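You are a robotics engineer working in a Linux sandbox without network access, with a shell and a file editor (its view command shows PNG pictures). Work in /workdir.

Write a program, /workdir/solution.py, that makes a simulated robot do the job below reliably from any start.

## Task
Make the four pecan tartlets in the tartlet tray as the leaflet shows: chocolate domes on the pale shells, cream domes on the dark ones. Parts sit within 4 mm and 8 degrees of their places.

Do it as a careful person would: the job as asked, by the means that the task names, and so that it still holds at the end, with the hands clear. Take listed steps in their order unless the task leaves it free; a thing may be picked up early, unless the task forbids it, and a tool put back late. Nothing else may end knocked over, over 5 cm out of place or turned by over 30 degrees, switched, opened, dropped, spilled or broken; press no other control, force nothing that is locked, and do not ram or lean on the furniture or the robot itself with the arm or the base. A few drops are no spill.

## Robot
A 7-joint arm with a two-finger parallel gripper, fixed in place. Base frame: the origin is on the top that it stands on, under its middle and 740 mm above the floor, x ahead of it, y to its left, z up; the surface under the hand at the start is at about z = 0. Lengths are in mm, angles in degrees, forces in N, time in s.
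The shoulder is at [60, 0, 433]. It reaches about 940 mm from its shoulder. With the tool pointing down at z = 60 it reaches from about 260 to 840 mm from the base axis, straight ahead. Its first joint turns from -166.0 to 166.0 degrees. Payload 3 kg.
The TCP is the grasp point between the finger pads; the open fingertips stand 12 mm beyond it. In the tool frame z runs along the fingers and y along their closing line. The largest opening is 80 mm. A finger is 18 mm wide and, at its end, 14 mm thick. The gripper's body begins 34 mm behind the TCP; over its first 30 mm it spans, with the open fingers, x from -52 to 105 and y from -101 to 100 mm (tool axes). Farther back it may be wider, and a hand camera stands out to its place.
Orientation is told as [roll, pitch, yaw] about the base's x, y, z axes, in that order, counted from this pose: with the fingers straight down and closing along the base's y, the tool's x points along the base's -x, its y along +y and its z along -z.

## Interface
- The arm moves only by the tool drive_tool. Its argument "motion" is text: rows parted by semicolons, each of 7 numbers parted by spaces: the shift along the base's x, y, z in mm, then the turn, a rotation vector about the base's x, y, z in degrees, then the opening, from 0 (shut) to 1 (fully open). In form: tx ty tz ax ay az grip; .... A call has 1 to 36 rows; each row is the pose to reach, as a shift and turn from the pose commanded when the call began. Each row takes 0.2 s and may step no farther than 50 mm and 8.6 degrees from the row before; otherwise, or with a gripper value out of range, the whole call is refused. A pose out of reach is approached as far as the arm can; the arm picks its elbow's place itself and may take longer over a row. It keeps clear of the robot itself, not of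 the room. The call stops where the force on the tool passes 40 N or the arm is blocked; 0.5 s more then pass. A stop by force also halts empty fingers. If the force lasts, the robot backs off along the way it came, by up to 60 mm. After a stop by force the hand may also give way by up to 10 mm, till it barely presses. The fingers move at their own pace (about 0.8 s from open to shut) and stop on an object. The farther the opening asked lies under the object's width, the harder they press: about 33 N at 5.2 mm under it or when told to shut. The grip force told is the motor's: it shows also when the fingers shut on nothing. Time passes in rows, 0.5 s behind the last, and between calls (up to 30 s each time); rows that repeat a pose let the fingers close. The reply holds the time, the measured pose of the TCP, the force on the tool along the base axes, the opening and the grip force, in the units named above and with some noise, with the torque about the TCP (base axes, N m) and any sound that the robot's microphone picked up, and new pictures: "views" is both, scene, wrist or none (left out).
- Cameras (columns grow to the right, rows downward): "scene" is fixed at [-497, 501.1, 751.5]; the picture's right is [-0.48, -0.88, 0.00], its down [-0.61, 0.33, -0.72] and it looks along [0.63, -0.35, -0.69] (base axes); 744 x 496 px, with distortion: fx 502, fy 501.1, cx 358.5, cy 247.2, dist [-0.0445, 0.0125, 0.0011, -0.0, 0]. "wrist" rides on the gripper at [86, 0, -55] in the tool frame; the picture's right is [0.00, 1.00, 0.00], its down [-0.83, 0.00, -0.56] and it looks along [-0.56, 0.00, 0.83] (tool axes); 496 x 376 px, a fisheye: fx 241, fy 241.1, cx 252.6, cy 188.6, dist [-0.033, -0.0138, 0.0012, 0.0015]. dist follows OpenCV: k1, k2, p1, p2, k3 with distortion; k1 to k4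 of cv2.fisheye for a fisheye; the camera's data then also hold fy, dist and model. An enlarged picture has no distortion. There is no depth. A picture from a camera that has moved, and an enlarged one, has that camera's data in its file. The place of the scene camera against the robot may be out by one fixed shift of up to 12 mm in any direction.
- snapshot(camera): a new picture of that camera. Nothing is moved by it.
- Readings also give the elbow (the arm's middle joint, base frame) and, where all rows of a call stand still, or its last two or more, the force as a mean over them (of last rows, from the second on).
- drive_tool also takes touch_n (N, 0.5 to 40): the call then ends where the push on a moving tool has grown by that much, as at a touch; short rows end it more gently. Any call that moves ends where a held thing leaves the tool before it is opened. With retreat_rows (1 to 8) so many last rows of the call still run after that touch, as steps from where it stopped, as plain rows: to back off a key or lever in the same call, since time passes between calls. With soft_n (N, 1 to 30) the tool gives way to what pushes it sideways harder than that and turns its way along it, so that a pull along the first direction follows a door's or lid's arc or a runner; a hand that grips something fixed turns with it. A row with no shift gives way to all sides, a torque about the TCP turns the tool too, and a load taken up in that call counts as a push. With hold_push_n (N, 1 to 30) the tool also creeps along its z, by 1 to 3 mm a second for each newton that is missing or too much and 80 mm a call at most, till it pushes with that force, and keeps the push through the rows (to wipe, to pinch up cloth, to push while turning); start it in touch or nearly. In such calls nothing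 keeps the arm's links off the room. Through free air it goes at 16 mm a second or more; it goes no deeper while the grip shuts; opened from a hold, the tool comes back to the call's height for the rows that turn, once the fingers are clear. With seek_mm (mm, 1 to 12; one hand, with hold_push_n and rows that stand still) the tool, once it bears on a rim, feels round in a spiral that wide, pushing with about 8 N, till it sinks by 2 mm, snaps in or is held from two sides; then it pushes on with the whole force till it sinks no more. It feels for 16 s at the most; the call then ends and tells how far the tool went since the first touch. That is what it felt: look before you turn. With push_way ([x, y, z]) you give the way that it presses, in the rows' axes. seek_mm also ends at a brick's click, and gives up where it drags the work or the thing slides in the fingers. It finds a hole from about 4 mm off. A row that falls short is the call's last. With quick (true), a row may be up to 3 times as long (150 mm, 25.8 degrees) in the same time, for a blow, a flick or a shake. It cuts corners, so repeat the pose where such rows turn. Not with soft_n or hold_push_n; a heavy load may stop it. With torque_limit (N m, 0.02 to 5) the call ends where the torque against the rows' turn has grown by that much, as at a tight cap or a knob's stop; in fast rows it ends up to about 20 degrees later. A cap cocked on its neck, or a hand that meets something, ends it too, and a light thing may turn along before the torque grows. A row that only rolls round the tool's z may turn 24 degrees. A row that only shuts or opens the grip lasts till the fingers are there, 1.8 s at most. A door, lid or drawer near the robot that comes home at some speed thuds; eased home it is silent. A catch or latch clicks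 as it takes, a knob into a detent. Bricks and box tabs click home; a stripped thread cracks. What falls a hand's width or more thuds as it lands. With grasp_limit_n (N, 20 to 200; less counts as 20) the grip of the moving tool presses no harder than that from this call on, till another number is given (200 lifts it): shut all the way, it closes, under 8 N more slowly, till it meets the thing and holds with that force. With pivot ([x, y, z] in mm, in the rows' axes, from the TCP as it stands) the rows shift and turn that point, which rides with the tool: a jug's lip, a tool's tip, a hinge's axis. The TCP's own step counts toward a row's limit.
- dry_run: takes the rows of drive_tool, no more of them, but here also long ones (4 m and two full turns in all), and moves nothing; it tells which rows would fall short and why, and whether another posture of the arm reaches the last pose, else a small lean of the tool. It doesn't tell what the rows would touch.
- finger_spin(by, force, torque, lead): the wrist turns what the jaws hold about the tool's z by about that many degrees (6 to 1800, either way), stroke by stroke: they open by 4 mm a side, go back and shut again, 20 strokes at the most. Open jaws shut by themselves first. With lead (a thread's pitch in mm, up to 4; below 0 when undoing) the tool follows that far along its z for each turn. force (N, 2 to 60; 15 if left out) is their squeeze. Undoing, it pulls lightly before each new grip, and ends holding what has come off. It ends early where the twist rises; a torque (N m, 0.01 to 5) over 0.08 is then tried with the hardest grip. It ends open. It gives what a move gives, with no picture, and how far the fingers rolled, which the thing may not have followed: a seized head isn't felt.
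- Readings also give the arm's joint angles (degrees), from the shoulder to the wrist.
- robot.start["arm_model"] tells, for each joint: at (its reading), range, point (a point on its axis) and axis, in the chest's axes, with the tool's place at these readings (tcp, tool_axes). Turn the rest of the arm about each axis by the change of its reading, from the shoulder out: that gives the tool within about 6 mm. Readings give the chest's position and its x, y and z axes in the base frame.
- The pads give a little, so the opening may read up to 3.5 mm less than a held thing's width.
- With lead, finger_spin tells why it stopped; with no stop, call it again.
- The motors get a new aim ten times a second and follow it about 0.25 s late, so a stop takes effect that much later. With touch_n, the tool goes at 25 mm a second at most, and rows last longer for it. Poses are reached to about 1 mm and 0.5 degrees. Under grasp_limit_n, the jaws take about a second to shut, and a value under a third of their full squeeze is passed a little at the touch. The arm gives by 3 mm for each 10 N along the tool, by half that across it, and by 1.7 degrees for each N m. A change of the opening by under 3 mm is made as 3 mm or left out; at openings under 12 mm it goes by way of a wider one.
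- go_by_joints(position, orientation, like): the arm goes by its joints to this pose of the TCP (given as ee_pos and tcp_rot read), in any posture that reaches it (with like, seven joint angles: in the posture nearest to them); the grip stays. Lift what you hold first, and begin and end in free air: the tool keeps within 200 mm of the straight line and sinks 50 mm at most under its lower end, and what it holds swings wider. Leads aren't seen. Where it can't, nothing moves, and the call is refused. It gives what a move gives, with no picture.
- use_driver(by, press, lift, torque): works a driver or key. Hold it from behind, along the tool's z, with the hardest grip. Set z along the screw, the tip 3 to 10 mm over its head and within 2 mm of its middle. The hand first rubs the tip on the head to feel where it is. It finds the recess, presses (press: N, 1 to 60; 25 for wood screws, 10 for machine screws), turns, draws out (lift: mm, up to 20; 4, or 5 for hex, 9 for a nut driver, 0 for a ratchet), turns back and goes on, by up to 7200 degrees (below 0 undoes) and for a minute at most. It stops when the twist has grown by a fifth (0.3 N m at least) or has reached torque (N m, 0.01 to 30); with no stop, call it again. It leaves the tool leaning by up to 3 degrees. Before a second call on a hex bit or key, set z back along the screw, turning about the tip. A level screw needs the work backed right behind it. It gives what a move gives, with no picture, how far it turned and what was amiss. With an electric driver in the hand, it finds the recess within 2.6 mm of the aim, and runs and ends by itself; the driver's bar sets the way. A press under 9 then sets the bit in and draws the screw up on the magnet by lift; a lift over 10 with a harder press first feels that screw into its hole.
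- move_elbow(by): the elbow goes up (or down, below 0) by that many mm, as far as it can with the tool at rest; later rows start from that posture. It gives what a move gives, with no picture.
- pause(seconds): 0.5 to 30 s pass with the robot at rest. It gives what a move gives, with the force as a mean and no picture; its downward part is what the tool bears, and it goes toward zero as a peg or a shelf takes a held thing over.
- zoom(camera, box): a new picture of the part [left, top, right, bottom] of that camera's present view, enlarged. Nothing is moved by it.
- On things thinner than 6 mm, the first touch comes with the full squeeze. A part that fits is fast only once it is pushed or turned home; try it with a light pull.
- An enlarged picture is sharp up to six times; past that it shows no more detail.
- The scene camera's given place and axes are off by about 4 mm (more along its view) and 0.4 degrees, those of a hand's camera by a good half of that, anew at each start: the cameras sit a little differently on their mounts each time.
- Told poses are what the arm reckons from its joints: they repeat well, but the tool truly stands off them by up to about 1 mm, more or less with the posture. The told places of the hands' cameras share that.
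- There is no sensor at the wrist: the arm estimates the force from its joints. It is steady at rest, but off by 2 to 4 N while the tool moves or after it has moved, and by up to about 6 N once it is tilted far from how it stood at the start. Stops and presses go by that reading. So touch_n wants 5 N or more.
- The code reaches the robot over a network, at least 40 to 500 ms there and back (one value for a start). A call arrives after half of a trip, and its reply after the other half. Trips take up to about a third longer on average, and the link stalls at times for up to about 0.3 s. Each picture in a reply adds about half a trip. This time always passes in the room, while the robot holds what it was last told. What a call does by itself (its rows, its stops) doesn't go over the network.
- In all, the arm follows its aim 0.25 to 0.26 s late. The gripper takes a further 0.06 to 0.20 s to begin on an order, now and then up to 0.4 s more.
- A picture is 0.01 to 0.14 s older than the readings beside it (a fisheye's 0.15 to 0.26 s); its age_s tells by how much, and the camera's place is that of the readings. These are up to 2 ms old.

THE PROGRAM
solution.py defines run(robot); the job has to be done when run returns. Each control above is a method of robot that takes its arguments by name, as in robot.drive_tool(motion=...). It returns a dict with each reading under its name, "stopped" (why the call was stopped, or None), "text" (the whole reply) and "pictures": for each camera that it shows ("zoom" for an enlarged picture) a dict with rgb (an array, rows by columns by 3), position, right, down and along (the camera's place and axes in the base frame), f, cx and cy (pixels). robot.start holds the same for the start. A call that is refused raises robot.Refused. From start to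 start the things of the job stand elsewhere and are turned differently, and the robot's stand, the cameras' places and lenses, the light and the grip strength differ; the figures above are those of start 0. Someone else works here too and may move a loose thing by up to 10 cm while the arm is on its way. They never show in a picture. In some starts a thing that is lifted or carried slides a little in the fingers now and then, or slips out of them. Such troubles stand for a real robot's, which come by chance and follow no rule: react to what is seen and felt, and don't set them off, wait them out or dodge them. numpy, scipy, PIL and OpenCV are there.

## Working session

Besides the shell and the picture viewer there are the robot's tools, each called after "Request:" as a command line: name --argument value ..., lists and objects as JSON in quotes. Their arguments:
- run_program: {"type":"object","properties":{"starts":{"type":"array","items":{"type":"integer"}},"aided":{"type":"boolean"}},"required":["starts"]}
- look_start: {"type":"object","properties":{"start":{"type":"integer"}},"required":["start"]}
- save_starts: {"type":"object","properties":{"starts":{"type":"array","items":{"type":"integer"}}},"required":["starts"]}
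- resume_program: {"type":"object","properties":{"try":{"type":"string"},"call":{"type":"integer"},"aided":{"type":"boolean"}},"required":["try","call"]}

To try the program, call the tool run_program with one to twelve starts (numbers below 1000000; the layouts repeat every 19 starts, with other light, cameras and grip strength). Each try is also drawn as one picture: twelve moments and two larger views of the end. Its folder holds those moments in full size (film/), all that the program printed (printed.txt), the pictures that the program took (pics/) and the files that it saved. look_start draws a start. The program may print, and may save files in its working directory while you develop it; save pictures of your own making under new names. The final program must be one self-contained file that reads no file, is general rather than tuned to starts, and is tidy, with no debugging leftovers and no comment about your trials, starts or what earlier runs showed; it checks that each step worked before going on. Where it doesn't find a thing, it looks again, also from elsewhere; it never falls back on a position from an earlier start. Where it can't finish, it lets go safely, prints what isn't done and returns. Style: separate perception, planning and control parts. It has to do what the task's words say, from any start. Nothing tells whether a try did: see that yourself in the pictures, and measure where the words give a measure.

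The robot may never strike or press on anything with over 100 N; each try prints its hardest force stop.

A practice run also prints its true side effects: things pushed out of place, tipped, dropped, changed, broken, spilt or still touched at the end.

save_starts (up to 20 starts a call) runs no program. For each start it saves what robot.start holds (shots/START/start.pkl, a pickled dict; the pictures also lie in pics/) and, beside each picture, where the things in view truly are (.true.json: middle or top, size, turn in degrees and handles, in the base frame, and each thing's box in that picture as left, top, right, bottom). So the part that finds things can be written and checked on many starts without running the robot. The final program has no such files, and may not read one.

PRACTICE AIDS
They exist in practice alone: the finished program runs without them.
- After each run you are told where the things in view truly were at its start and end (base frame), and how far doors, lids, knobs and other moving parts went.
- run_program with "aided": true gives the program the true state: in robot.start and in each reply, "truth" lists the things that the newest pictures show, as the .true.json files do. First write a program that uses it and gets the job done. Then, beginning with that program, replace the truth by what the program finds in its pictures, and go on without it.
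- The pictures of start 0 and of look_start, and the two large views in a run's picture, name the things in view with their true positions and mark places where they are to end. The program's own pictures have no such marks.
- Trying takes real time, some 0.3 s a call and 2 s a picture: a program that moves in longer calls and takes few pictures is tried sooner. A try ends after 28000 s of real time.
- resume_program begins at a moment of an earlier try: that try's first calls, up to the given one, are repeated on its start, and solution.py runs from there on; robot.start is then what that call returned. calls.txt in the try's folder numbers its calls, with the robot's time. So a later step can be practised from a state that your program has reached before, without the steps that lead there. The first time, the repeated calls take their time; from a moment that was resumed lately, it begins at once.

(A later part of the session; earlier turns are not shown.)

```bash
cd /workdir; sed -n 331,640p dev/p2_plan.py
```

```text
    def revise(self, found, views, centre, half):
        """Take over what the views show of a square of the table; the stacks in the tray are watched apart."""
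        def failures(part):
            return sum(dud.kind is part.kind and dud.pose.distance(part.pose) < 25 for dud in self.duds)

        found = [replace(part, doubtful=part.doubtful or failures(part) > 0) for part in found
                 if not self.stack_at(part.middle) and failures(part) + part.doubtful < 3]
        for known in list(self.loose):
            twin = next((p for p in found if p.kind is known.kind and p.pose.distance(known.pose) < 28), None)
            in_sight = (np.abs(known.middle - centre)[:2].max() < half - 85 and not self.on_tray(known.middle)
                        and any(view.sees(known.middle + 42 * circle(8)).all() for view in views))
            if twin:
                found.remove(twin)
                known.pose = known.pose.shifted((twin.middle - known.middle) * [1, 1, 0])
                known.doubtful = twin.doubtful
            elif in_sight:
                self.loose.remove(known)
        for part in found:
            if self.on_tray(part.middle):
                part.pose = self.fallen(part.pose)
        self.loose += found
        self.sightings += [part.middle for part in found if not part.doubtful]

    def blocks(self):
        """The tall things. Behind the leaflet and the parts the room is not known, so that is barred as well."""
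        if self.leaflet is None:
            return list(STAND)
        walls = []
        for skew in (-12, 12):
            frame = upright(self.leaflet.p, self.leaflet.yaw + skew)
            depth = max([225] + [frame.local(place)[1] + 150 for place in self.sightings])
            walls.append(Box((-2000, depth, -500), (2000, depth + 1000, 2000), frame))
        return [*STAND, *leaflet_blocks(self.leaflet), *walls]

    def columns(self, work_at=None, wider=0.0):
        """The parts as obstacles. Of those at the point of work only the stack counts, and a little lower."""
        def near(part):
            return work_at is not None and np.linalg.norm((part.middle - work_at)[:2]) < 25

        stacked = [part for part in self.stacked() if part.kind is not FILLING]
        return ([part.column(wider) for part in self.loose + stacked if not near(part)]
                + [part.column(lower=2.5) for part in stacked if near(part)])

    def tray_block(self):
        corner = np.array([*TRAY_HALF, TRAY_TOP - 1.5])
        return Box(-corner, corner, self.tray)

    def low_things(self, work_at=None, wider=0.0):
        return self.columns(work_at, wider) + ([self.tray_block()] if self.tray else [])

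    def backdrops(self, point):
        """The blocks that may show behind a part at a point, with their colours, from the bottom up."""
        stack = self.stack_at(point)
        tops = [layer for layer in stack if layer is stack[-1] or layer.kind is FILLING]
        return [(self.tray_block(), TRAY_COLOUR)] + [
            (layer.column(wider=3.5 * (layer.kind is FILLING)), layer.kind.colour) for layer in tops]

    def obstacles(self, level=0.0, work_at=None):
        """The obstacles for a way at or over a level, or for work on what lies at a point."""
        rail = [] if work_at is not None and self.on_rail(work_at) else self.rail
        return Obstacles([*self.blocks(), SELF_GUARD], self.low_things(work_at) + rail, level)


class Planner:
    LEANS = (0, 8, 15, 22, 28, -12, -22, -32, -42, 35, -50)

    def __init__(self, kinematics):
        self.kinematics = kinematics
        self.refused = []  # poses to which the robot would not go

    def doubt(self, joints):
        """How near each posture comes to a refused pose."""
        place, R, _, _ = self.kinematics.forward(joints)
        unlike = [np.hypot(np.linalg.norm(place - pose.p, axis=1) / 60, np.linalg.norm(R - pose.R, axis=(1, 2)) / 0.5)
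                  for pose in self.refused]
        return 1 - np.min([np.ones(len(joints)), *unlike], axis=0)

    def strain(self, joints, body, obstacles):
        """How awkward each posture is; infinite where it comes too near to something."""
        cramped = np.sum(np.maximum(1 - self.kinematics.room(joints) / 22, 0) ** 2, axis=1)
        twisted = (joints[:, 2] / 70) ** 2 + np.abs(joints[:, 4]) / 200
        stretched = np.maximum(55 - joints[:, 3], 0) / 25
        tight = obstacles.intrusion(body, joints, extra=9) / 7
        strain = 3 * cramped + twisted + stretched + tight + 5 * self.doubt(joints)
        return np.where(obstacles.intrusion(body, joints) > 0, np.inf, strain)

    @staticmethod
    def travel(start, goals):
        return np.max(np.abs(goals - start) * [1, 1, 1.3, 1, 1.3, 1, 0.6], axis=-1) / 110

    @staticmethod
    def likeness(R, earlier):
        """How much a turn of the tool is like those of some earlier poses."""
        return sum(max(0, 6 - Pose(R=R).angle(other) / 14) for other in earlier)

    def holds(self, kind):
        """The holds on a kind of part, each with its width and its handicap; those off its middle are for tight spots."""
        holds = [(hold_pose(kind, grip_turn, lean), width, abs(lean) / 22 + (lean < 0) / 4 + grip_turn / 90)
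                 for (grip_turn, width), lean in itertools.product(kind.grips, self.LEANS)]
        return holds + [(hold_pose(kind, grip_turn, 0) @ Pose((aside, 0, 0)), width, 4 + grip_turn / 90)
                        for (grip_turn, width), aside in itertools.product(kind.grips, (-6, 6))]

    def stances(self, target, is_round, hold, body, obstacles, level, aslant=False):
        """Ways to bring the tool to a hold on the target, turned as its symmetry allows.

        They lead straight down, or where that is barred and they may be aslant, along the fingers.
        """
        holds = [upright((0, 0, 0), yaw) @ hold for yaw in range(0, 360, 15 if is_round else 180)]
        poses = [target @ turned for turned in holds]
        joints, index = self.kinematics.postures(poses)
        costs, stances = self.strain(joints, body, obstacles), []
        waiting = np.isfinite(costs)
        for slant in (0, 1)[:1 + aslant]:
            joints, index, costs = joints[waiting], index[waiting], costs[waiting]
            if not len(joints):
                break
            places, rotations = np.array([poses[i].p for i in index]), np.array([poses[i].R for i in index])
            ways = UP + slant * (rotations[:, :, 2] / rotations[:, 2:, 2] - UP)
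            lifts = np.maximum(level - (body.centres(joints)[..., 2] - body.radii).min(axis=1), 18)
            hovers, found = self.kinematics.solve(places + lifts[:, None] * ways, rotations, joints, rounds=7)
            totals = (costs + self.strain(hovers, body, obstacles)) / 2 + 5 * slant
            waiting = ~found | np.isinf(totals) | (obstacles.intrusion(body, (joints + hovers) / 2) > 2)
            stances += [Stance(holds[index[k]], ways[k], hovers[k], totals[k]) for k in np.flatnonzero(~waiting)]
        return stances

    def seatings(self, start, seat, kind, hold, width, obstacles):
        """Ways to set a held part on its seat, best first."""
        body = Body(self.kinematics, width, FINGER_PLAY / 2)
        level = CARRY_LEVEL + 5 + kind.tip_height
        stances = self.stances(seat.shifted(release_height(kind, hold) * UP), kind.shape.round, hold, body,
                               obstacles, level)
        return sorted(stances, key=lambda stance: stance.cost + self.travel(start, stance.joints))

    def grasps(self, start, part, obstacles, seat, seat_obstacles):
        """Ways to take a part such that it can then be set on its seat, best first."""
        grasps, kind = [], part.kind
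        for hold, width, handicap in self.holds(kind):
            if len(grasps) > 8 and handicap > min(grasp.cost for grasp in grasps):
                continue
            ends = self.seatings(start, seat, kind, hold, width, seat_obstacles)
            if not ends:
                continue
            end_joints, end_costs = np.array([end.joints for end in ends]), np.array([end.cost for end in ends])
            body = Body(self.kinematics, width, FINGER_PLAY)
            level = CARRY_LEVEL + 7 + kind.tip_height
            for grasp in self.stances(part.pose, kind.shape.round, hold, body, obstacles, level, aslant=True):
                R = part.pose.R @ grasp.hold.R
                slant = abs(np.degrees(np.arcsin(R[2, 1])))
                grasp.width = width
                grasp.cost += (handicap + slant / 4 + self.likeness(R, part.setbacks) / 2
                               + self.travel(start, grasp.joints) / 2
                               + np.min(end_costs + self.travel(grasp.joints, end_joints) / 2))
                grasps.append(grasp)
        return sorted(grasps, key=lambda grasp: grasp.cost)

    def rolls(self, start, part, obstacles):
        """Ways to roll an overturned pecan on its spot, best first: over its end if face down, else about its length."""
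        (grip_turn, width), rolls = part.kind.grips[part.pose.tilt > 60], []
        body = Body(self.kinematics, width, FINGER_PLAY)
        frame = upright(part.middle - part.kind.shape.height / 2 * UP, part.pose.yaw)
        for roll in self.stances(frame, False, hold_pose(part.kind, grip_turn, ROLL_LEAN), body, obstacles, EMPTY_LEVEL):
            tool = frame @ roll.hold
            sweep = [tool.swung(part.middle, -angle * tool.R[:, 1]).shifted(7 * UP) for angle in np.linspace(0, ROLL_ANGLE, 5)]
            joints, found = self.kinematics.solve(np.array([pose.p for pose in sweep]), np.array([pose.R for pose in sweep]),
                                                  np.tile(roll.joints, (len(sweep), 1)))
            ends_face_down = (sweep[-1].R @ tool.R.T @ part.rolled(180 * part.face_down).R)[2, 2] < -0.6
            cost = (self.strain(joints, body, obstacles).max() + self.travel(joints[0], joints[-1]) + 10 * ends_face_down
                    + self.travel(start, roll.joints) / 2 + self.likeness(tool.R, part.setbacks) / 2)
            if found.all() and np.isfinite(cost):
                rolls.append(replace(roll, hold=part.pose.inverse() @ tool, cost=cost, width=width))
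        return sorted(rolls, key=lambda roll: roll.cost)

    def can_seat(self, start, world, well):
        """Whether any hold lets the next layer of a well be set down."""
        seat, kind = world.aim(well), world.next_kind(well)
        obstacles = world.obstacles(work_at=seat.p)
        return any(self.seatings(start, seat, kind, hold, width, obstacles) for hold, width, _ in self.holds(kind))

    def barred_seats(self, start, world, shift=0.0):
        """For how many layers of all wells that fails, with the tray shifted."""
        return sum(not self.can_seat(start, world.foreseen(layer, shift), well) for well in WELLS for layer in range(LAYERS))

    def tray_shift(self, start, world):
        """The slide of the tray that brings the most seats into reach; None if none is needed or none helps."""
        best, fewest = None, self.barred_seats(start, world)
        for shift in world.tray_shifts():
            if fewest and (barred := self.barred_seats(start, world, shift)) < fewest:
                best, fewest = shift, barred
        return best

    def pinches(self, start, bridges, obstacles):
        """Ways to bring the fingertips just over two wells, on either side of a bridge, best first."""
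        body, pinches = Body(self.kinematics, BRIDGE_WIDTH, FINGER_PLAY), []
        for bridge, lean in itertools.product(bridges, (0, 15, -15, 28)):
            R = tool_axes(0, lean)
            hold = Pose(R @ [0, 0, -12] + (2 + 9 * abs(R[2, 0])) * UP, R)
            pinches += [replace(pinch, hold=bridge @ pinch.hold, cost=pinch.cost + abs(lean) / 10)
                        for pinch in self.stances(bridge, False, hold, body, obstacles, 65)]
        return sorted(pinches, key=lambda pinch: pinch.cost + self.travel(start, pinch.joints))

    def lookouts(self, start, target, distance, body, obstacles, apart_from=(), turned_from=()):
        """Postures that look down at the target from about that far, best first.

        They look from another side than the hand did at some earlier poses, or are turned against others.
        """
        poses, costs, eyes = [], [], [pose.apply(CAMERA.p) for pose in apart_from]
        for yaw, lean, aside, scale in itertools.product(range(0, 360, 30), (-25, -10, 5, 22), (0, 20), (1, 1.4)):
            R = tool_axes(yaw, lean)
            sight = R @ CAMERA.R @ turn("x", aside)[:, 2]
            eye = target - scale * distance * sight
            hidden = np.any([block.hides(eye, target + 35 * circle(6))
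                             for block in obstacles.blocks if block is not SELF_GUARD], axis=0).sum()
            if hidden < 3:
                poses.append(Pose(eye - R @ CAMERA.p, R))
                costs.append(angle_between(sight, -UP) / 25 + 2 * (scale - 1) + abs(lean) / 60 + 4 * hidden
                             + sum(max(0, 3 - angle_between(sight, target - other) / 10) for other in eyes)
                             + self.likeness(R, turned_from))
        if not poses:
            return []
        joints, index = self.kinematics.postures(poses)
        costs = np.array(costs)[index] + self.strain(joints, body, obstacles) + self.travel(start, joints)
        return [joints[k] for k in np.argsort(costs) if np.isfinite(costs[k])]

    def faults(self, joints, body, obstacles):
        """What is wrong with postures on the way: too near to something, cramped, or carrying high or aslant."""
        faults = [obstacles.intrusion(body, joints, extra=8),
                  np.linalg.norm(np.maximum(8 - self.kinematics.room(joints), 0), axis=1)]
        if body.load is not None:
            place, R, _, _ = self.kinematics.forward(joints)
            faults += [np.maximum((place + R @ body.load.p)[:, 2] - obstacles.level - 8, 0) / 12,
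                       np.maximum(angle_between(R @ body.load.R[:, 2], UP) - 8, 0) / 12]
        return np.stack(faults, axis=1)

    @staticmethod
    def between(stops, body, spacing):
        """Postures along straight joint moves through the stops, close enough to miss nothing."""
        path = [stops[0]]
        for a, b in zip(stops, stops[1:]):
            hops = np.linalg.norm(np.diff(body.centres(np.linspace(a, b, 5)), axis=0), axis=2).max(axis=1)
            path += list(np.linspace(a, b, int(hops.sum() / spacing) + 3)[1:])

    def relax(self, path, body, obstacles):
        """Pull a path tight, like a band that the faults push aside."""
        path, count = path.copy(), len(path) - 2
        tension = 0.15 * np.kron(2 * np.eye(count) - np.eye(count, k=1) - np.eye(count, k=-1), np.eye(7))
        probes = np.vstack([np.zeros(7), 0.05 * np.eye(7)])
        for damping in np.geomspace(0.01, 1.0, 22):
            faults = self.faults((path[1:-1, None] + probes).reshape(-1, 7), body, obstacles).reshape(count, 8, -1)
            slopes = (faults[:, 1:] - faults[:, :1]) / 0.05
            pull = 0.15 * np.diff(path, 2, axis=0) - np.einsum("njf,nf->nj", slopes, faults[:, 0])
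            stiffness = tension + block_diag(*(slopes @ slopes.transpose(0, 2, 1))) + damping * np.eye(7 * count)
            step = np.linalg.solve(stiffness, pull.ravel()).reshape(count, 7)
            path[1:-1] += step * 8 / max(np.abs(step).max(), 8)
        return path

    def thin_out(self, path, body, obstacles):
        """The fewest stops of a path between which straight joint moves do about as well; None if it is blocked."""
        allowed = obstacles.intrusion(body, path[[0, -1]], extra=2)
        carried = self.faults(path, body, obstacles)[:, 2:].sum(axis=1)
        stops, here = [], 0
        while here < len(path) - 1:
            for there in range(len(path) - 1, here, -1):
                if np.abs(path[there] - path[here])[:6].max() > 65 and there > here + 1:
                    continue
                move = self.between(path[[here, there]], body, 10)
                near_end = np.abs(move[:, None] - path[[0, -1]]).max(axis=2) < 12
                if (np.all(obstacles.intrusion(body, move, extra=2) <= 0.5 + np.max(near_end * allowed, axis=1))
                        and self.kinematics.room(path[there]).min() > 2
                        and self.faults(move, body, obstacles)[:, 2:].sum(axis=1).max() < carried[here:there + 1].max() + 1):
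                    break
            else:
                return None
            stops.append(path[there])
            here = there
        return stops

    def route(self, start, goal, body, obstacles):
        """Stops on a clear way from one posture to another; None if none is found."""
        drawn_in = [[np.r_[end[0], pitch, 0, 145, end[4], 35 - pitch, end[6]] for end in (start, goal)] for pitch in (10, -15)]
        for detour in [[]] + drawn_in:
            path = self.between([start, *detour, goal], body, 40)
            if body.load is not None or detour or obstacles.intrusion(body, path, extra=5).max() > 0:
                path = self.relax(path, body, obstacles)
            stops = self.thin_out(path, body, obstacles)
            if stops:
                return stops
        return None

    def high_route(self, start, goal, body, obstacles):
        """The same for a way that leads up and over the robot's plate."""
        ends = np.array([start, goal])
        places, rotations, _, _ = self.kinematics.forward(ends)
        places = [around_arm(max(reach(place), 300), azimuth(place), max(place[2], HIGH_LEVEL + 40)) for place in places]
        tops, found = self.kinematics.solve(np.array(places), rotations, ends)
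        if not found.all():
            return None
        legs = [self.route(start, tops[0], body, obstacles),
                self.route(*tops, body, Obstacles(obstacles.blocks, [], HIGH_LEVEL)),
                self.route(tops[1], goal, body, obstacles)]
        return sum(legs, []) if all(legs) else None
```

```bash
cd /workdir; sed -n 1,340p dev/p3_job.py
```

```text
# ----------------------------------------------------------------------------------------------
# Control
# ----------------------------------------------------------------------------------------------

class Trouble(Exception):
    """A step did not work out."""


class OutOfReach(Trouble):
    """The arm cannot get there."""


class Arm:
    """The robot's moves and its grip."""

    ROW_TIME = 0.2
    TOUCH = 8.0
    LIGHT_HOLD = 1.1

    def __init__(self, robot):
        self.robot = robot
        self.opening = FULLY_OPEN
        self.last_felt = None
        self._read(robot.start)

    def _read(self, reply):
        self.pose = Pose(reply["ee_pos"], turn("xyz", reply["tcp_rot"]) @ TOOL_DOWN)
        self.joints = np.array(reply["joint angles"], float)
        self.width, self.squeeze = reply["gripper_width"], reply["grip_force"]
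        self.lost_touch = "left the tool" in (reply["stopped"] or "")
        self.stopped = None if self.lost_touch else reply["stopped"]
        if self.squeeze > 0.35 or self.lost_touch:
            self.last_felt = self.pose.p

    def _drive(self, steps, **options):
        rows = [" ".join(f"{value:.4f}" for value in (*step, self.opening / FULLY_OPEN)) for step in steps]
        self._read(self.robot.drive_tool(motion="; ".join(rows), **options))

    def slide(self, goal, speed=80.0, feeling=False):
        """Move the tool straight to a near pose, if feeling only up to a touch. Tells how far it stays from it."""
        for _ in range(3):
            step = self.pose.step_to(goal)
            count = int(min(35, max(np.linalg.norm(step[:3]) / speed / self.ROW_TIME, np.linalg.norm(step[3:]) / 5) + 2))
            shares = (1 - np.cos(np.linspace(0, np.pi, count + 1)[1:])) / 2
            self._drive(np.outer(np.r_[shares, 1], step), **({"touch_n": self.TOUCH} if feeling else {}))
            if not self.lost_touch:
                break
        return self.pose.distance(goal)

    def swing(self, pose, joints):
        """Go to a pose by the joints. Tells whether the robot took the order."""
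        orientation = Rotation.from_matrix(pose.R @ TOOL_DOWN).as_euler("xyz", degrees=True)
        for _ in range(3):
            try:
                self._read(self.robot.go_by_joints(position=pose.p.tolist(), orientation=orientation.tolist(),
                                                   like=joints.tolist()))
            except self.robot.Refused:
                return False
            if not self.lost_touch:
                break
        return True

    def settle(self):
        self._read(self.robot.pause(seconds=0.5))

    def set_fingers(self, opening):
        self.opening = min(opening, FULLY_OPEN)
        self._drive(np.zeros((2, 6)))

    def resting_place(self):
        """The jaws rest only at whole millimetres from some origin. Find such a place near the present opening."""
        place = self.width
        for hop, step in ((4, 0.16), (0, 0.08), (4, 0.04)):
            self.set_fingers(place + hop + 0.5)
            place += step if self.width < self.opening else -step
        return place

    def grip(self, width):
        """Close by millimetres till the part is felt, for all the parts break or dent in a firm grip.

        Jaws that stall short of their order may squeeze with all their force, so each order lies as far
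        over a resting place as it can.
        """
        for limit in width - 0.6 - np.arange(5):
            self.set_fingers(width + 5)
            if self.squeeze > self.TOUCH:
                break
            place = self.resting_place()
            self.set_fingers(place - np.ceil(place - limit) + 0.39)
            if self.squeeze > self.LIGHT_HOLD:
                return True
        return False

    def let_go(self):
        self.set_fingers(self.width + 9)


class Eyes:
    """The hand camera."""

    def __init__(self, robot, arm, world):
        self.robot, self.arm, self.world = robot, arm, world
        self.lens = View(robot.start["pictures"]["wrist"], Pose(), [])
        self.on_tool = arm.pose.inverse() @ self.lens.told
        self.mount = Pose()

    def _view(self, picture, things):
        view = View(picture, self.mount, self.world.blocks() + things)
        view.blocks += hand_blocks(self.tool(view), self.arm.width)
        return view

    def tool(self, view):
        """Where the tool stood when the view was taken."""
        return view.told @ self.on_tool.inverse()

    def wide(self, things=()):
        """The whole view, with some low things counted as being in the way."""
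        return self._view(self.robot.snapshot(camera="wrist")["pictures"]["wrist"], list(things))

    def of_tray(self):
        return self.wide(self.world.columns(wider=2))

    def of_part(self, part):
        """An enlarged view of a part and what is round it."""
        camera = self.arm.pose @ self.on_tool
        pixels = self.lens.project(part.middle + (part.kind.shape.radius + 17) * circle(12) @ camera.R.T, camera)
        half = min(max(np.ptp(pixels, axis=0).max() / 2, 30), self.lens.size.min() / 2)
        middle = np.clip((pixels.min(axis=0) + pixels.max(axis=0)) / 2, half, self.lens.size - half)
        corner, side = np.int32(middle - half), int(2 * half)
        box = [int(value) for value in (*corner, *(corner + side))]
        picture = self.robot.zoom(camera="wrist", box=box)["pictures"]["zoom"]
        return self._view(picture, self.world.low_things(part.middle, wider=2))


@dataclass
class Load:
    """A part in the hand."""
    part: Part
    pose: Pose          # in the tool's frame
    width: float
    slack: float = 0.0  # how much of a tilt in the fingers is left for the part to settle by itself
    markings: np.ndarray = None

    def __post_init__(self):
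        self.up = self.pose.R[:, 2]

    @property
    def hold(self):
        """The tool's pose in the frame that is to stand upright on a seat, with the part just over it."""
        shape, up = self.part.kind.shape, self.pose.R[:, 2]
        back = unit(np.cross(up, self.up)) * min(angle_between(up, self.up), self.slack)
        frame = Pose(self.pose.apply(shape.height / 2 * UP), self.pose.R).nudged(np.r_[0, 0, 0, back])
        return (frame @ Pose(frame.local(self.pose.apply(shape.points))[:, 2].min() * UP)).inverse()


class Mover:
    """Takes the arm about on planned ways."""

    def __init__(self, arm, world, kinematics):
        self.arm, self.world, self.kinematics = arm, world, kinematics
        self.planner = Planner(kinematics)
        self.load = None
        self.way_out = UP  # from where the hand is at work, for each millimetre of height

    def body(self):
        if self.load:
            return Body(self.kinematics, self.load.width, load=self.load.pose, kind=self.load.part.kind)
        return Body(self.kinematics, FULLY_OPEN)

    def way(self):
        return self.world.obstacles(CARRY_LEVEL if self.load else EMPTY_LEVEL)

    def travel(self, goal, high=False):
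        """Go to a posture along a clear way. Tells whether there is one."""
        route = self.planner.high_route if high else self.planner.route
        stops, self.way_out = route(self.arm.joints, goal, self.body(), self.way()), UP
        for joints in stops or []:
            if not self.arm.swing(self.kinematics.pose(joints), joints):
                self.planner.refused.append(self.kinematics.pose(joints))
                return False
            if self.arm.stopped:
                raise Trouble(f"the arm was stopped on its way: {self.arm.stopped}")
        if stops:
            self.arm.settle()
        return stops is not None

    def travel_to_one(self, postures):
        """Go to the first of the postures that can be reached, and tell which."""
        for high in (False, True):
            waiting = list(range(min(len(postures), 80)))
            for _ in waiting[:12]:
                index = waiting[np.argmin(self.planner.doubt(np.array(postures)[waiting]).round(1))]
                if self.travel(postures[index], high):
                    return index
                waiting.remove(index)
        raise OutOfReach("found no way for the arm")

    def look_at(self, point, distance, apart_from=(), turned_from=()):
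        self.travel_to_one(self.planner.lookouts(self.arm.joints, point, distance, self.body(), self.way(),
                                                 apart_from, turned_from))

    def tour(self, radius, shift):
        """Stop at places round the robot from which the hand camera overlooks the table."""
        angles = np.clip(np.array(SURVEY_ANGLES) + shift, -110, 110)
        for angle in angles[::1 if abs(self.arm.joints[0] - angles[0]) < abs(self.arm.joints[0] - angles[-1]) else -1]:
            joints, _ = self.kinematics.postures([Pose(around_arm(radius, angle, SURVEY_HEIGHT), tool_axes(angle, -22))])
            if len(joints) and self.travel(joints[np.argmin(np.abs(joints[:, 4]))]):
                yield

    def rise(self):
        """Up, till the hand and its load are over the loose parts."""
        body = self.body()
        bottom = (body.centres(self.arm.joints[None])[0, :, 2] - body.radii).min()
        if bottom < 70:
            self.arm.slide(self.arm.pose.shifted(max(self.way().level + 5 - bottom, 18) * self.way_out), speed=50)

    def withdraw(self):
        """Take the empty hand off what it was at."""
        if self.arm.opening < FULLY_OPEN:
            if self.arm.squeeze > 0.35:
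                self.arm.let_go()
            self.rise()
            self.arm.set_fingers(FULLY_OPEN)


# ----------------------------------------------------------------------------------------------
# The job
# ----------------------------------------------------------------------------------------------

class Scout:
    """Keeps what is known of the table up to date."""

    def __init__(self, mover, eyes, world):
        self.mover, self.eyes, self.world = mover, eyes, world
        self.table = None
        self.tours = itertools.cycle(SURVEY_TOURS)

    def first_survey(self):
        """Find the leaflet, the tray and the parts."""
        arm = self.mover.arm
        arm.slide(Pose([*arm.pose.p[:2], SURVEY_HEIGHT], arm.pose.R), speed=120)
        views = []
        for _ in SURVEY_TOURS:
            views += [self.eyes.wide() for _ in self.mover.tour(*next(self.tours))]
            self.table = table_colour(views)
            self.world.leaflet = find_leaflet(views, self.table)
            if self.world.leaflet is None:
                continue
            for view in views:
                view.blocks += leaflet_blocks(self.world.leaflet)
            self.world.tray = find_tray(views, self.table)
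            if self.world.tray:
                self.world.tray_home = self.world.tray.p
                self.note_parts(views, ARM_AXIS, 960)
                self.world.note_rail()
                return
        raise Trouble("could not find the tray and the leaflet")

    def calibrate(self):
        """Find the camera's place on the hand from views of the tray with the hand turned all round."""
        views = []
        for _ in range(4):
            self.mover.look_at(self.world.tray.p, 250, turned_from=[self.eyes.tool(view) for view in views])
            views.append(self.eyes.of_tray())
        mount = find_mount(views, self.world.tray)
        if mount is None:
            self.find_tray_again()
            raise Trouble("the views of the tray do not agree")
        self.eyes.mount = mount
        self.check_tray()

    def survey_again(self):
        self.note_parts([self.eyes.wide() for _ in self.mover.tour(*next(self.tours))], ARM_AXIS, 960)

    def note_parts(self, views, centre, half):
        stacks = [part.column(wider=1.5) for part in self.world.stacked()]
        self.world.revise(find_parts(views, self.table, centre, half, stacks), views, centre, half)

    def search_near(self, point):
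        self.mover.look_at(point, 300)
        self.note_parts([self.eyes.wide()], point, 260)

    def search_stack(self, well, kind):
        """Look for a part that may have fallen on a tartlet."""
        stack, part = self.world.stack(well), Part(kind, self.world.fallen(self.world.seat(well, 0)))
        self.mover.look_at(part.middle, 190)
        self.check_tray()
        view = self.eyes.of_part(replace(part, kind=stack[0].kind))
        fit = self.fit(part, [view], shift=9, tilt=10)
        twins = [layer for layer in stack if layer.kind.shape.height == kind.shape.height]
        if fit.support > 0.75 and all(fit.pose.distance(twin.pose) > 7 and fit.support > self.fit(twin, [view], 2, 2).support
                                      for twin in twins):
            part.pose = fit.pose
            self.world.loose.append(part)

    def search(self, kind, point):
        """Look near a point, then in the tray, then all over the table, till no part of a kind is missing."""
        self.search_near(point)
        if self.world.lacks(kind):
            self.search_near(self.world.tray.p)
        for well in sorted(WELLS, key=lambda well: np.linalg.norm(self.world.seat(well, 0).p - point)):
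            if self.world.lacks(kind) and self.world.layers[well]:
                self.search_stack(well, kind)
        if self.world.lacks(kind):
            self.survey_again()

    def find_tray_again(self):
        self.mover.look_at(self.world.tray.p, 380)
        tray = find_tray([self.eyes.wide()], self.table)
        tray = tray or find_tray([self.eyes.wide() for _ in self.mover.tour(*next(self.tours))], self.table)
        if tray is None:
            raise Trouble("lost sight of the tray")
        self.world.move_tray(tray)

    def check_tray(self):
        """The tray's place as the camera sees it from where it is now, if enough of it shows."""
        view, load = self.eyes.of_tray(), self.mover.load
        if load:
            side = load.part.kind.shape.radius + 3
            view.blocks.append(Box((-side, -side, 0), (side, side, 20), self.eyes.tool(view) @ load.pose))
        fit = fit_pose([view], TRAY, self.world.tray, np.array([4, 4, 3, 0.3, 0.3, 1]), spans=(8, 6, 4, 3, 2, 2))
        if fit.share < 0.08:
            return
        if fit.support < 0.55:
            self.find_tray_again()
            raise Trouble("the tray is not where it was")
        self.world.tray = upright([*fit.pose.p[:2], 0], fit.pose.yaw)

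    def fit(self, part, views, shift, tilt):
        """Fit a part to close views, as it looks against what it lies on."""
        shape = shape_against(part.kind, self.world.backdrops(part.middle))
        if part.kind is PECAN:
            fit, part.face_down = fit_pecan(views, shape, part, shift, tilt)
        else:
            fit = fit_part(views, shape, part.pose, shift, tilt)
        return replace(fit, pose=self.world.settled(replace(part, pose=fit.pose)))

    def confirm(self, part):
        """Look at a loose part and what lies round it before going for it, and give the close view."""
```

```bash
cd /workdir; sed -n 341,680p dev/p3_job.py
```

```text
        self.mover.look_at(part.middle, 170, turned_from=part.setbacks)
        self.note_parts([self.eyes.wide()], part.middle, 180)
        view = self.eyes.of_part(part)
        try:
            self.locate(part, [view], 0.68 if part in self.world.loose else 0.85)
        except Trouble:
            self.world.disbelieve(part)
            raise
        self.world.loose = [other for other in self.world.loose if other.pose.distance(part.pose) > 15] + [part]
        return view

    def locate(self, part, views, support=0.4):
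        """Bring a loose part's pose up to date with close views of it."""
        tilt = 1 if self.world.on_rail(part.middle) else 3 if self.world.stack_at(part.middle) else 10
        fit = self.fit(part, views, shift=6, tilt=tilt)
        if min(fit.latest, fit.merit) < support:
            raise Trouble(f"a {part.kind.name} is not where it was seen")
        part.pose = fit.pose

    def inspect(self, well, part):
        """Look down on a part that should be the next layer of a well, and count it if it sits there.

        What seems amiss is looked at from a second side as well.
        """
        views = []
        for _ in range(2):
            self.mover.look_at(part.middle, 190, apart_from=[self.eyes.tool(view) for view in views])
            self.check_tray()
            views.append(self.eyes.of_part(part))
            views[-1].play /= 5
            fit = self.fit(part, views, shift=3, tilt=6)
            found = max(fit.latest, fit.support) > 0.6
            if found and not self.world.fault(well, replace(part, pose=fit.pose)):
                break
        part.pose = fit.pose
        if not found:
            self.world.loose.remove(part)
            raise Trouble(f"a {part.kind.name} is not on its seat")
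        if fault := self.world.fault(well, part):
            self.world.trim(well, part)
            raise Trouble(f"a {part.kind.name} {fault}")
        self.world.count_in(well, part)


class Handler:
    """Takes parts and sets them down."""

    def __init__(self, mover, scout):
        self.mover, self.scout = mover, scout
        self.arm, self.eyes, self.world, self.planner = mover.arm, scout.eyes, scout.world, mover.planner

    def grasps(self, part, targets):
        """Ways to take a part, for the first of the targets that any hold allows."""
        obstacles = self.world.obstacles(work_at=part.middle)
        for target in targets:
            grasps = self.planner.grasps(self.arm.joints, part, obstacles, target, self.world.obstacles(work_at=target.p))
            if grasps:
                return grasps
        raise OutOfReach(f"found no way to take a {part.kind.name}")

    def rolls(self, part):
        """Ways to roll an overturned part where it lies; one that is face down needs level ground for that."""
        if part.pose.tilt < 60 and (part.pose.tilt > 8 or part.pose.p[2] > BOARD_TOP + 4):
            return []
        return self.planner.rolls(self.arm.joints, part, self.world.obstacles(work_at=part.middle))

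    def take(self, part, view, plan):
        """Close the fingers on a part in one of the ways that a plan gives for it, and tell which."""
        name, views = part.kind.name, [view]
        for _ in range(3):
            planned, grasps = copy.copy(part), plan(part)
            grasp = grasps[self.mover.travel_to_one([grasp.joints for grasp in grasps])]
            views.append(self.eyes.of_part(part))
            self.scout.locate(part, views)
            if planned.pose.distance(part.pose) < 5 and planned.pose.angle(part.pose) < 6:
                break
        else:
            raise Trouble(f"the views of a {name} do not agree")
        self.arm.opening, self.mover.way_out = grasp.width + FINGER_PLAY, grasp.way
        goal, over = planned.pose @ grasp.hold, (part.kind.shape.height - part.kind.tip_height + 7) * grasp.way
        if self.arm.slide(goal.shifted(part.middle - planned.middle + over)) > 3:
            raise Trouble(f"could not come at a {name}")
        self.scout.locate(part, views + [self.eyes.of_part(part)])
        leeway = max(2.5, part.kind.shape.height - part.kind.tip_height - 3) if len(part.setbacks) > 1 else 2.5
        if self.arm.slide(goal.shifted(part.middle - planned.middle), speed=10, feeling=True) > leeway:
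            raise Trouble(f"the fingers met something at a {name}")
        if self.arm.stopped:
            self.arm.slide(self.arm.pose.shifted(0.8 * UP))
        if not self.arm.grip(grasp.width):
            self.arm.let_go()
            raise Trouble(f"the fingers missed a {name}")
        return grasp

    def roll(self, part, view):
        """Turn an overturned part upright. One that is face down is stood on its end and eased over that."""
        self.take(part, view, self.rolls)
        axis, floor = -self.arm.pose.R[:, 1], part.pose.apply(part.kind.shape.points)[:, 2].min()
        swung = self.arm.pose.swung(part.middle, ROLL_ANGLE * axis).shifted((floor - part.middle[2]) * UP)
        way = ROLL_OVER_END[0 if part.pose.tilt < 60 else -1:]
        onward = np.cross(axis, UP)
        poses = [swung.shifted(distance * onward + height * UP) for distance, height in way]
        self.arm.slide(self.arm.pose.shifted(16 * UP), speed=30)
        self.arm.slide(poses[0].shifted(7 * UP))
        for pose in poses:
            self.arm.slide(pose, speed=10, feeling=True)
        self.arm.let_go()
        part.pose, part.face_down = upright([*(part.middle + 12 * onward)[:2], floor], part.pose.yaw), False
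        self.mover.withdraw()

    def pick(self, part, targets):
        """Take a part, upright if it can be turned where it lies, in a hold with which it can go on one of the targets."""
        view = self.scout.confirm(part)
        for _ in range(2):
            if part.overturned and self.rolls(part):
                self.roll(part, view)
                view = self.scout.confirm(part)
        grasp = self.take(part, view, lambda part: self.grasps(part, targets))
        pose = self.arm.pose.inverse() @ part.pose
        self.mover.load = Load(part, pose.shifted([0, -pose.apply(part.kind.hold_height * UP)[1], 0]), grasp.width)
        self.world.loose.remove(part)
        if part.pose.tilt < 1 and part.pose.p[2] <= BOARD_TOP:
            self.world.vacated.append(part.pose)
        self.mover.rise()
        self.watch_load()

    def watch_load(self):
        """See that the part is still in the fingers, and how it sits there now."""
        load, kind = self.mover.load, self.mover.load.part.kind
        view = self.eyes.of_part(Part(kind, self.arm.pose @ load.pose))
        tool = self.eyes.tool(view)
        guess = tool @ load.pose
        if load.markings is not None and np.corrcoef(load.markings, markings(view, kind.shape, guess))[0, 1] > 0.6:
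            return
        fit = fit_load(view, kind.shape, guess, tool)
        felt = np.array_equal(self.arm.last_felt, self.arm.pose.p)
        if fit.support > (0.5 if felt else 0.7) and (felt or fit.pose.distance(guess) < 4):
            load.pose = tool.inverse() @ fit.pose
            load.markings = markings(view, kind.shape, fit.pose) if kind.shape.marks else None
        elif not felt:
            self.unload(self.world.fallen(Pose(self.arm.last_felt, guess.R)))
            raise Trouble(f"a {kind.name} slipped out of the fingers")

    def unload(self, pose):
        part, self.mover.load = self.mover.load.part, None
        part.pose = pose
        self.world.loose.append(part)

    def release_pose(self, target):
        """The tool's pose, near the present one, that has the load over the target."""
        kind, hold = self.mover.load.part.kind, self.mover.load.hold
        yaw = (target.inverse() @ self.arm.pose @ hold.inverse()).yaw
        return target @ upright(release_height(kind, hold) * UP, yaw if kind.shape.round else 180 * round(yaw / 180)) @ hold

    def seatings(self, target):
        """Ways to set the load on a target; if none has it level, those that leave it tilted."""
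        load = self.mover.load
        for slack in (6, 30):
            load.slack = slack
            seatings = self.planner.seatings(self.arm.joints, target, load.part.kind, load.hold, load.width,
                                             self.world.obstacles(work_at=target.p))
            if seatings:
                break
        return seatings

    def carry(self, target):
        """Bring the load over a target. Tells whether its hold allows that."""
        for _ in range(3):
            seatings = self.seatings(target)
            if not seatings:
                return False
            try:
                self.mover.travel_to_one([seating.joints for seating in seatings])
            except OutOfReach:
                return False
            planned = self.release_pose(target)
            self.watch_load()
            if planned.distance(self.release_pose(target)) < 6 and planned.angle(self.release_pose(target)) < 7:
                break
        return True

    def set_down(self, target, leeway=4.0):
        """Lower the load on the target below it and let go."""
        goal = self.release_pose(target)
        self.arm.slide(Pose([*goal.p[:2], max(self.arm.pose.p[2], goal.p[2])], goal.R), speed=40)
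        if self.arm.slide(goal, speed=12, feeling=True) > leeway:
            self.mover.rise()
            raise Trouble(f"a {self.mover.load.part.kind.name} met something over its place")
        pose = self.arm.pose @ self.mover.load.pose
        self.arm.let_go()
        self.unload(upright([*pose.p[:2], target.p[2]], pose.yaw))
        self.mover.withdraw()

    def set_aside(self):
        """Put the load down on a spare place."""
        kind = self.mover.load.part.kind
        place = next((place for place in self.world.spare_places(kind) if self.carry(place)), None)
        if place is None:
            raise Trouble(f"found no place for a {kind.name}")
        self.set_down(place, leeway=10)

    def slide_tray(self, shift):
        """Slide the tray over the table, with the fingers in two of its empty wells."""
        pinches = self.planner.pinches(self.arm.joints, self.world.bridges(), self.world.obstacles())
        goal = pinches[self.mover.travel_to_one([pinch.joints for pinch in pinches])].hold
        self.arm.opening = BRIDGE_WIDTH + FINGER_PLAY
        self.arm.slide(goal)
        if self.arm.slide(goal.shifted(-7.5 * UP), speed=10, feeling=True) < 2.5:
            self.arm.set_fingers(BRIDGE_WIDTH)
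            self.arm.slide(self.arm.pose.shifted(shift), speed=20)
            self.arm.let_go()
        self.mover.withdraw()
        self.scout.find_tray_again()


class Job:
    """Works through the leaflet, and goes over a step again where it did not work out."""

    TRIES_PER_LAYER = 12

    def __init__(self, robot):
        self.arm, self.world = Arm(robot), World()
        self.eyes = Eyes(robot, self.arm, self.world)
        self.mover = Mover(self.arm, self.world, Kinematics(robot.start))
        self.scout = Scout(self.mover, self.eyes, self.world)
        self.handler = Handler(self.mover, self.scout)
        self.tries = dict.fromkeys(itertools.product(WELLS, range(LAYERS)), 0)
        self.tray_tended = False

    def next_well(self):
        wells = [well for well in self.world.open_wells() if self.tries[well, self.world.layers[well]] < self.TRIES_PER_LAYER]
        return wells[0] if wells else None

    def bring(self, well, part):
        """Bring a part onto the next seat of a well, by way of a spare place if one hold cannot do that."""
        if not self.mover.load:
            self.tend_tray()
            if not self.mover.planner.can_seat(self.arm.joints, self.world, well):
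                raise OutOfReach(f"the seat of a {part.kind.name} is out of reach")
            self.handler.pick(part, [self.world.aim(well), *self.world.spare_places(part.kind)])
        if part.face_down or not self.handler.carry(self.world.aim(well)):
            self.handler.set_aside()
            return False
        self.scout.check_tray()
        self.handler.set_down(self.world.aim(well))
        return True

    def tend_tray(self):
        """Slide the tray a little if it stands, or has been pushed to, where a seat is out of reach."""
        if not self.tray_tended or np.linalg.norm(self.world.tray_home - self.world.tray.p) > 15:
            shift = self.mover.planner.tray_shift(self.arm.joints, self.world)
            if shift is not None:
                self.attempt(self.handler.slide_tray, shift)
            self.world.tray_home, self.tray_tended = self.world.tray.p, True

    def add_layer(self, well, part):
        """A part that sits in its well a little amiss and cannot be taken again is left as it is."""
        in_well = not self.mover.load and self.world.well_at(part.middle) == well
        try:
            if in_well and not self.world.fault(well, part) or self.bring(well, part):
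                self.scout.inspect(well, part)
        except OutOfReach:
            if not in_well or part.overturned or part.pose.distance(self.world.aim(well)) > 8:
                raise
            print(f"not put right: a {part.kind.name} {self.world.fault(well, part)}")
            self.world.count_in(well, part)

    def recover(self, part):
        """Get clear after a step has failed, and find the part again."""
        part.setbacks.append(self.arm.pose)
        if self.mover.load:
            self.handler.watch_load()
            return
        self.mover.withdraw()
        if part not in self.world.loose or not self.world.stack_at(part.middle):
            self.scout.search(part.kind, part.middle)

    def attempt(self, step, *arguments):
        try:
            step(*arguments)
        except (Trouble, self.arm.robot.Refused) as trouble:
            print(trouble)
            return False
        return True

    def build(self):
        while well := self.next_well():
            kind, load = self.world.next_kind(well), self.mover.load
            self.tries[well, self.world.layers[well]] += 1
            part = load.part if load else self.world.choose(well)
            if part is None:
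                self.attempt(self.scout.search, kind, self.world.tray.p)
            elif part.kind is not kind:
                self.attempt(self.handler.set_aside)
            elif not self.attempt(self.add_layer, well, part) and not self.attempt(self.recover, part):
                self.attempt(self.recover, part)

    def audit(self):
        """Look once more at the top of each tartlet; what is amiss counts as loose again."""
        for well in WELLS:
            if self.world.layers[well]:
                part = self.world.stack(well)[-1]
                self.world.layers[well] -= 1
                self.world.loose.append(part)
                self.attempt(self.scout.inspect, well, part)

    def leave(self):
        """Let go of everything and take the hand clear."""
        if self.mover.load and not self.attempt(self.handler.set_aside) and self.mover.load:
            self.arm.slide(self.arm.pose.shifted(-CARRY_LEVEL * UP), speed=15, feeling=True)
            self.mover.load = None
        self.mover.withdraw()
        if self.world.tray:
            self.mover.look_at(self.world.tray.p, 380)

    def work(self):
        if self.attempt(self.scout.first_survey):
            any(self.attempt(self.scout.calibrate) for _ in range(3))
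            for _ in range(3):
                self.build()
                self.audit()
                if not self.next_well():
                    break
        self.attempt(self.leave)
        for well, count in self.world.layers.items():
            if count < LAYERS:
                print(f"not done at the well {well}:", ", ".join(kind.name for kind in RECIPE[well][count:]))


def run(robot):
    Job(robot).work()
```

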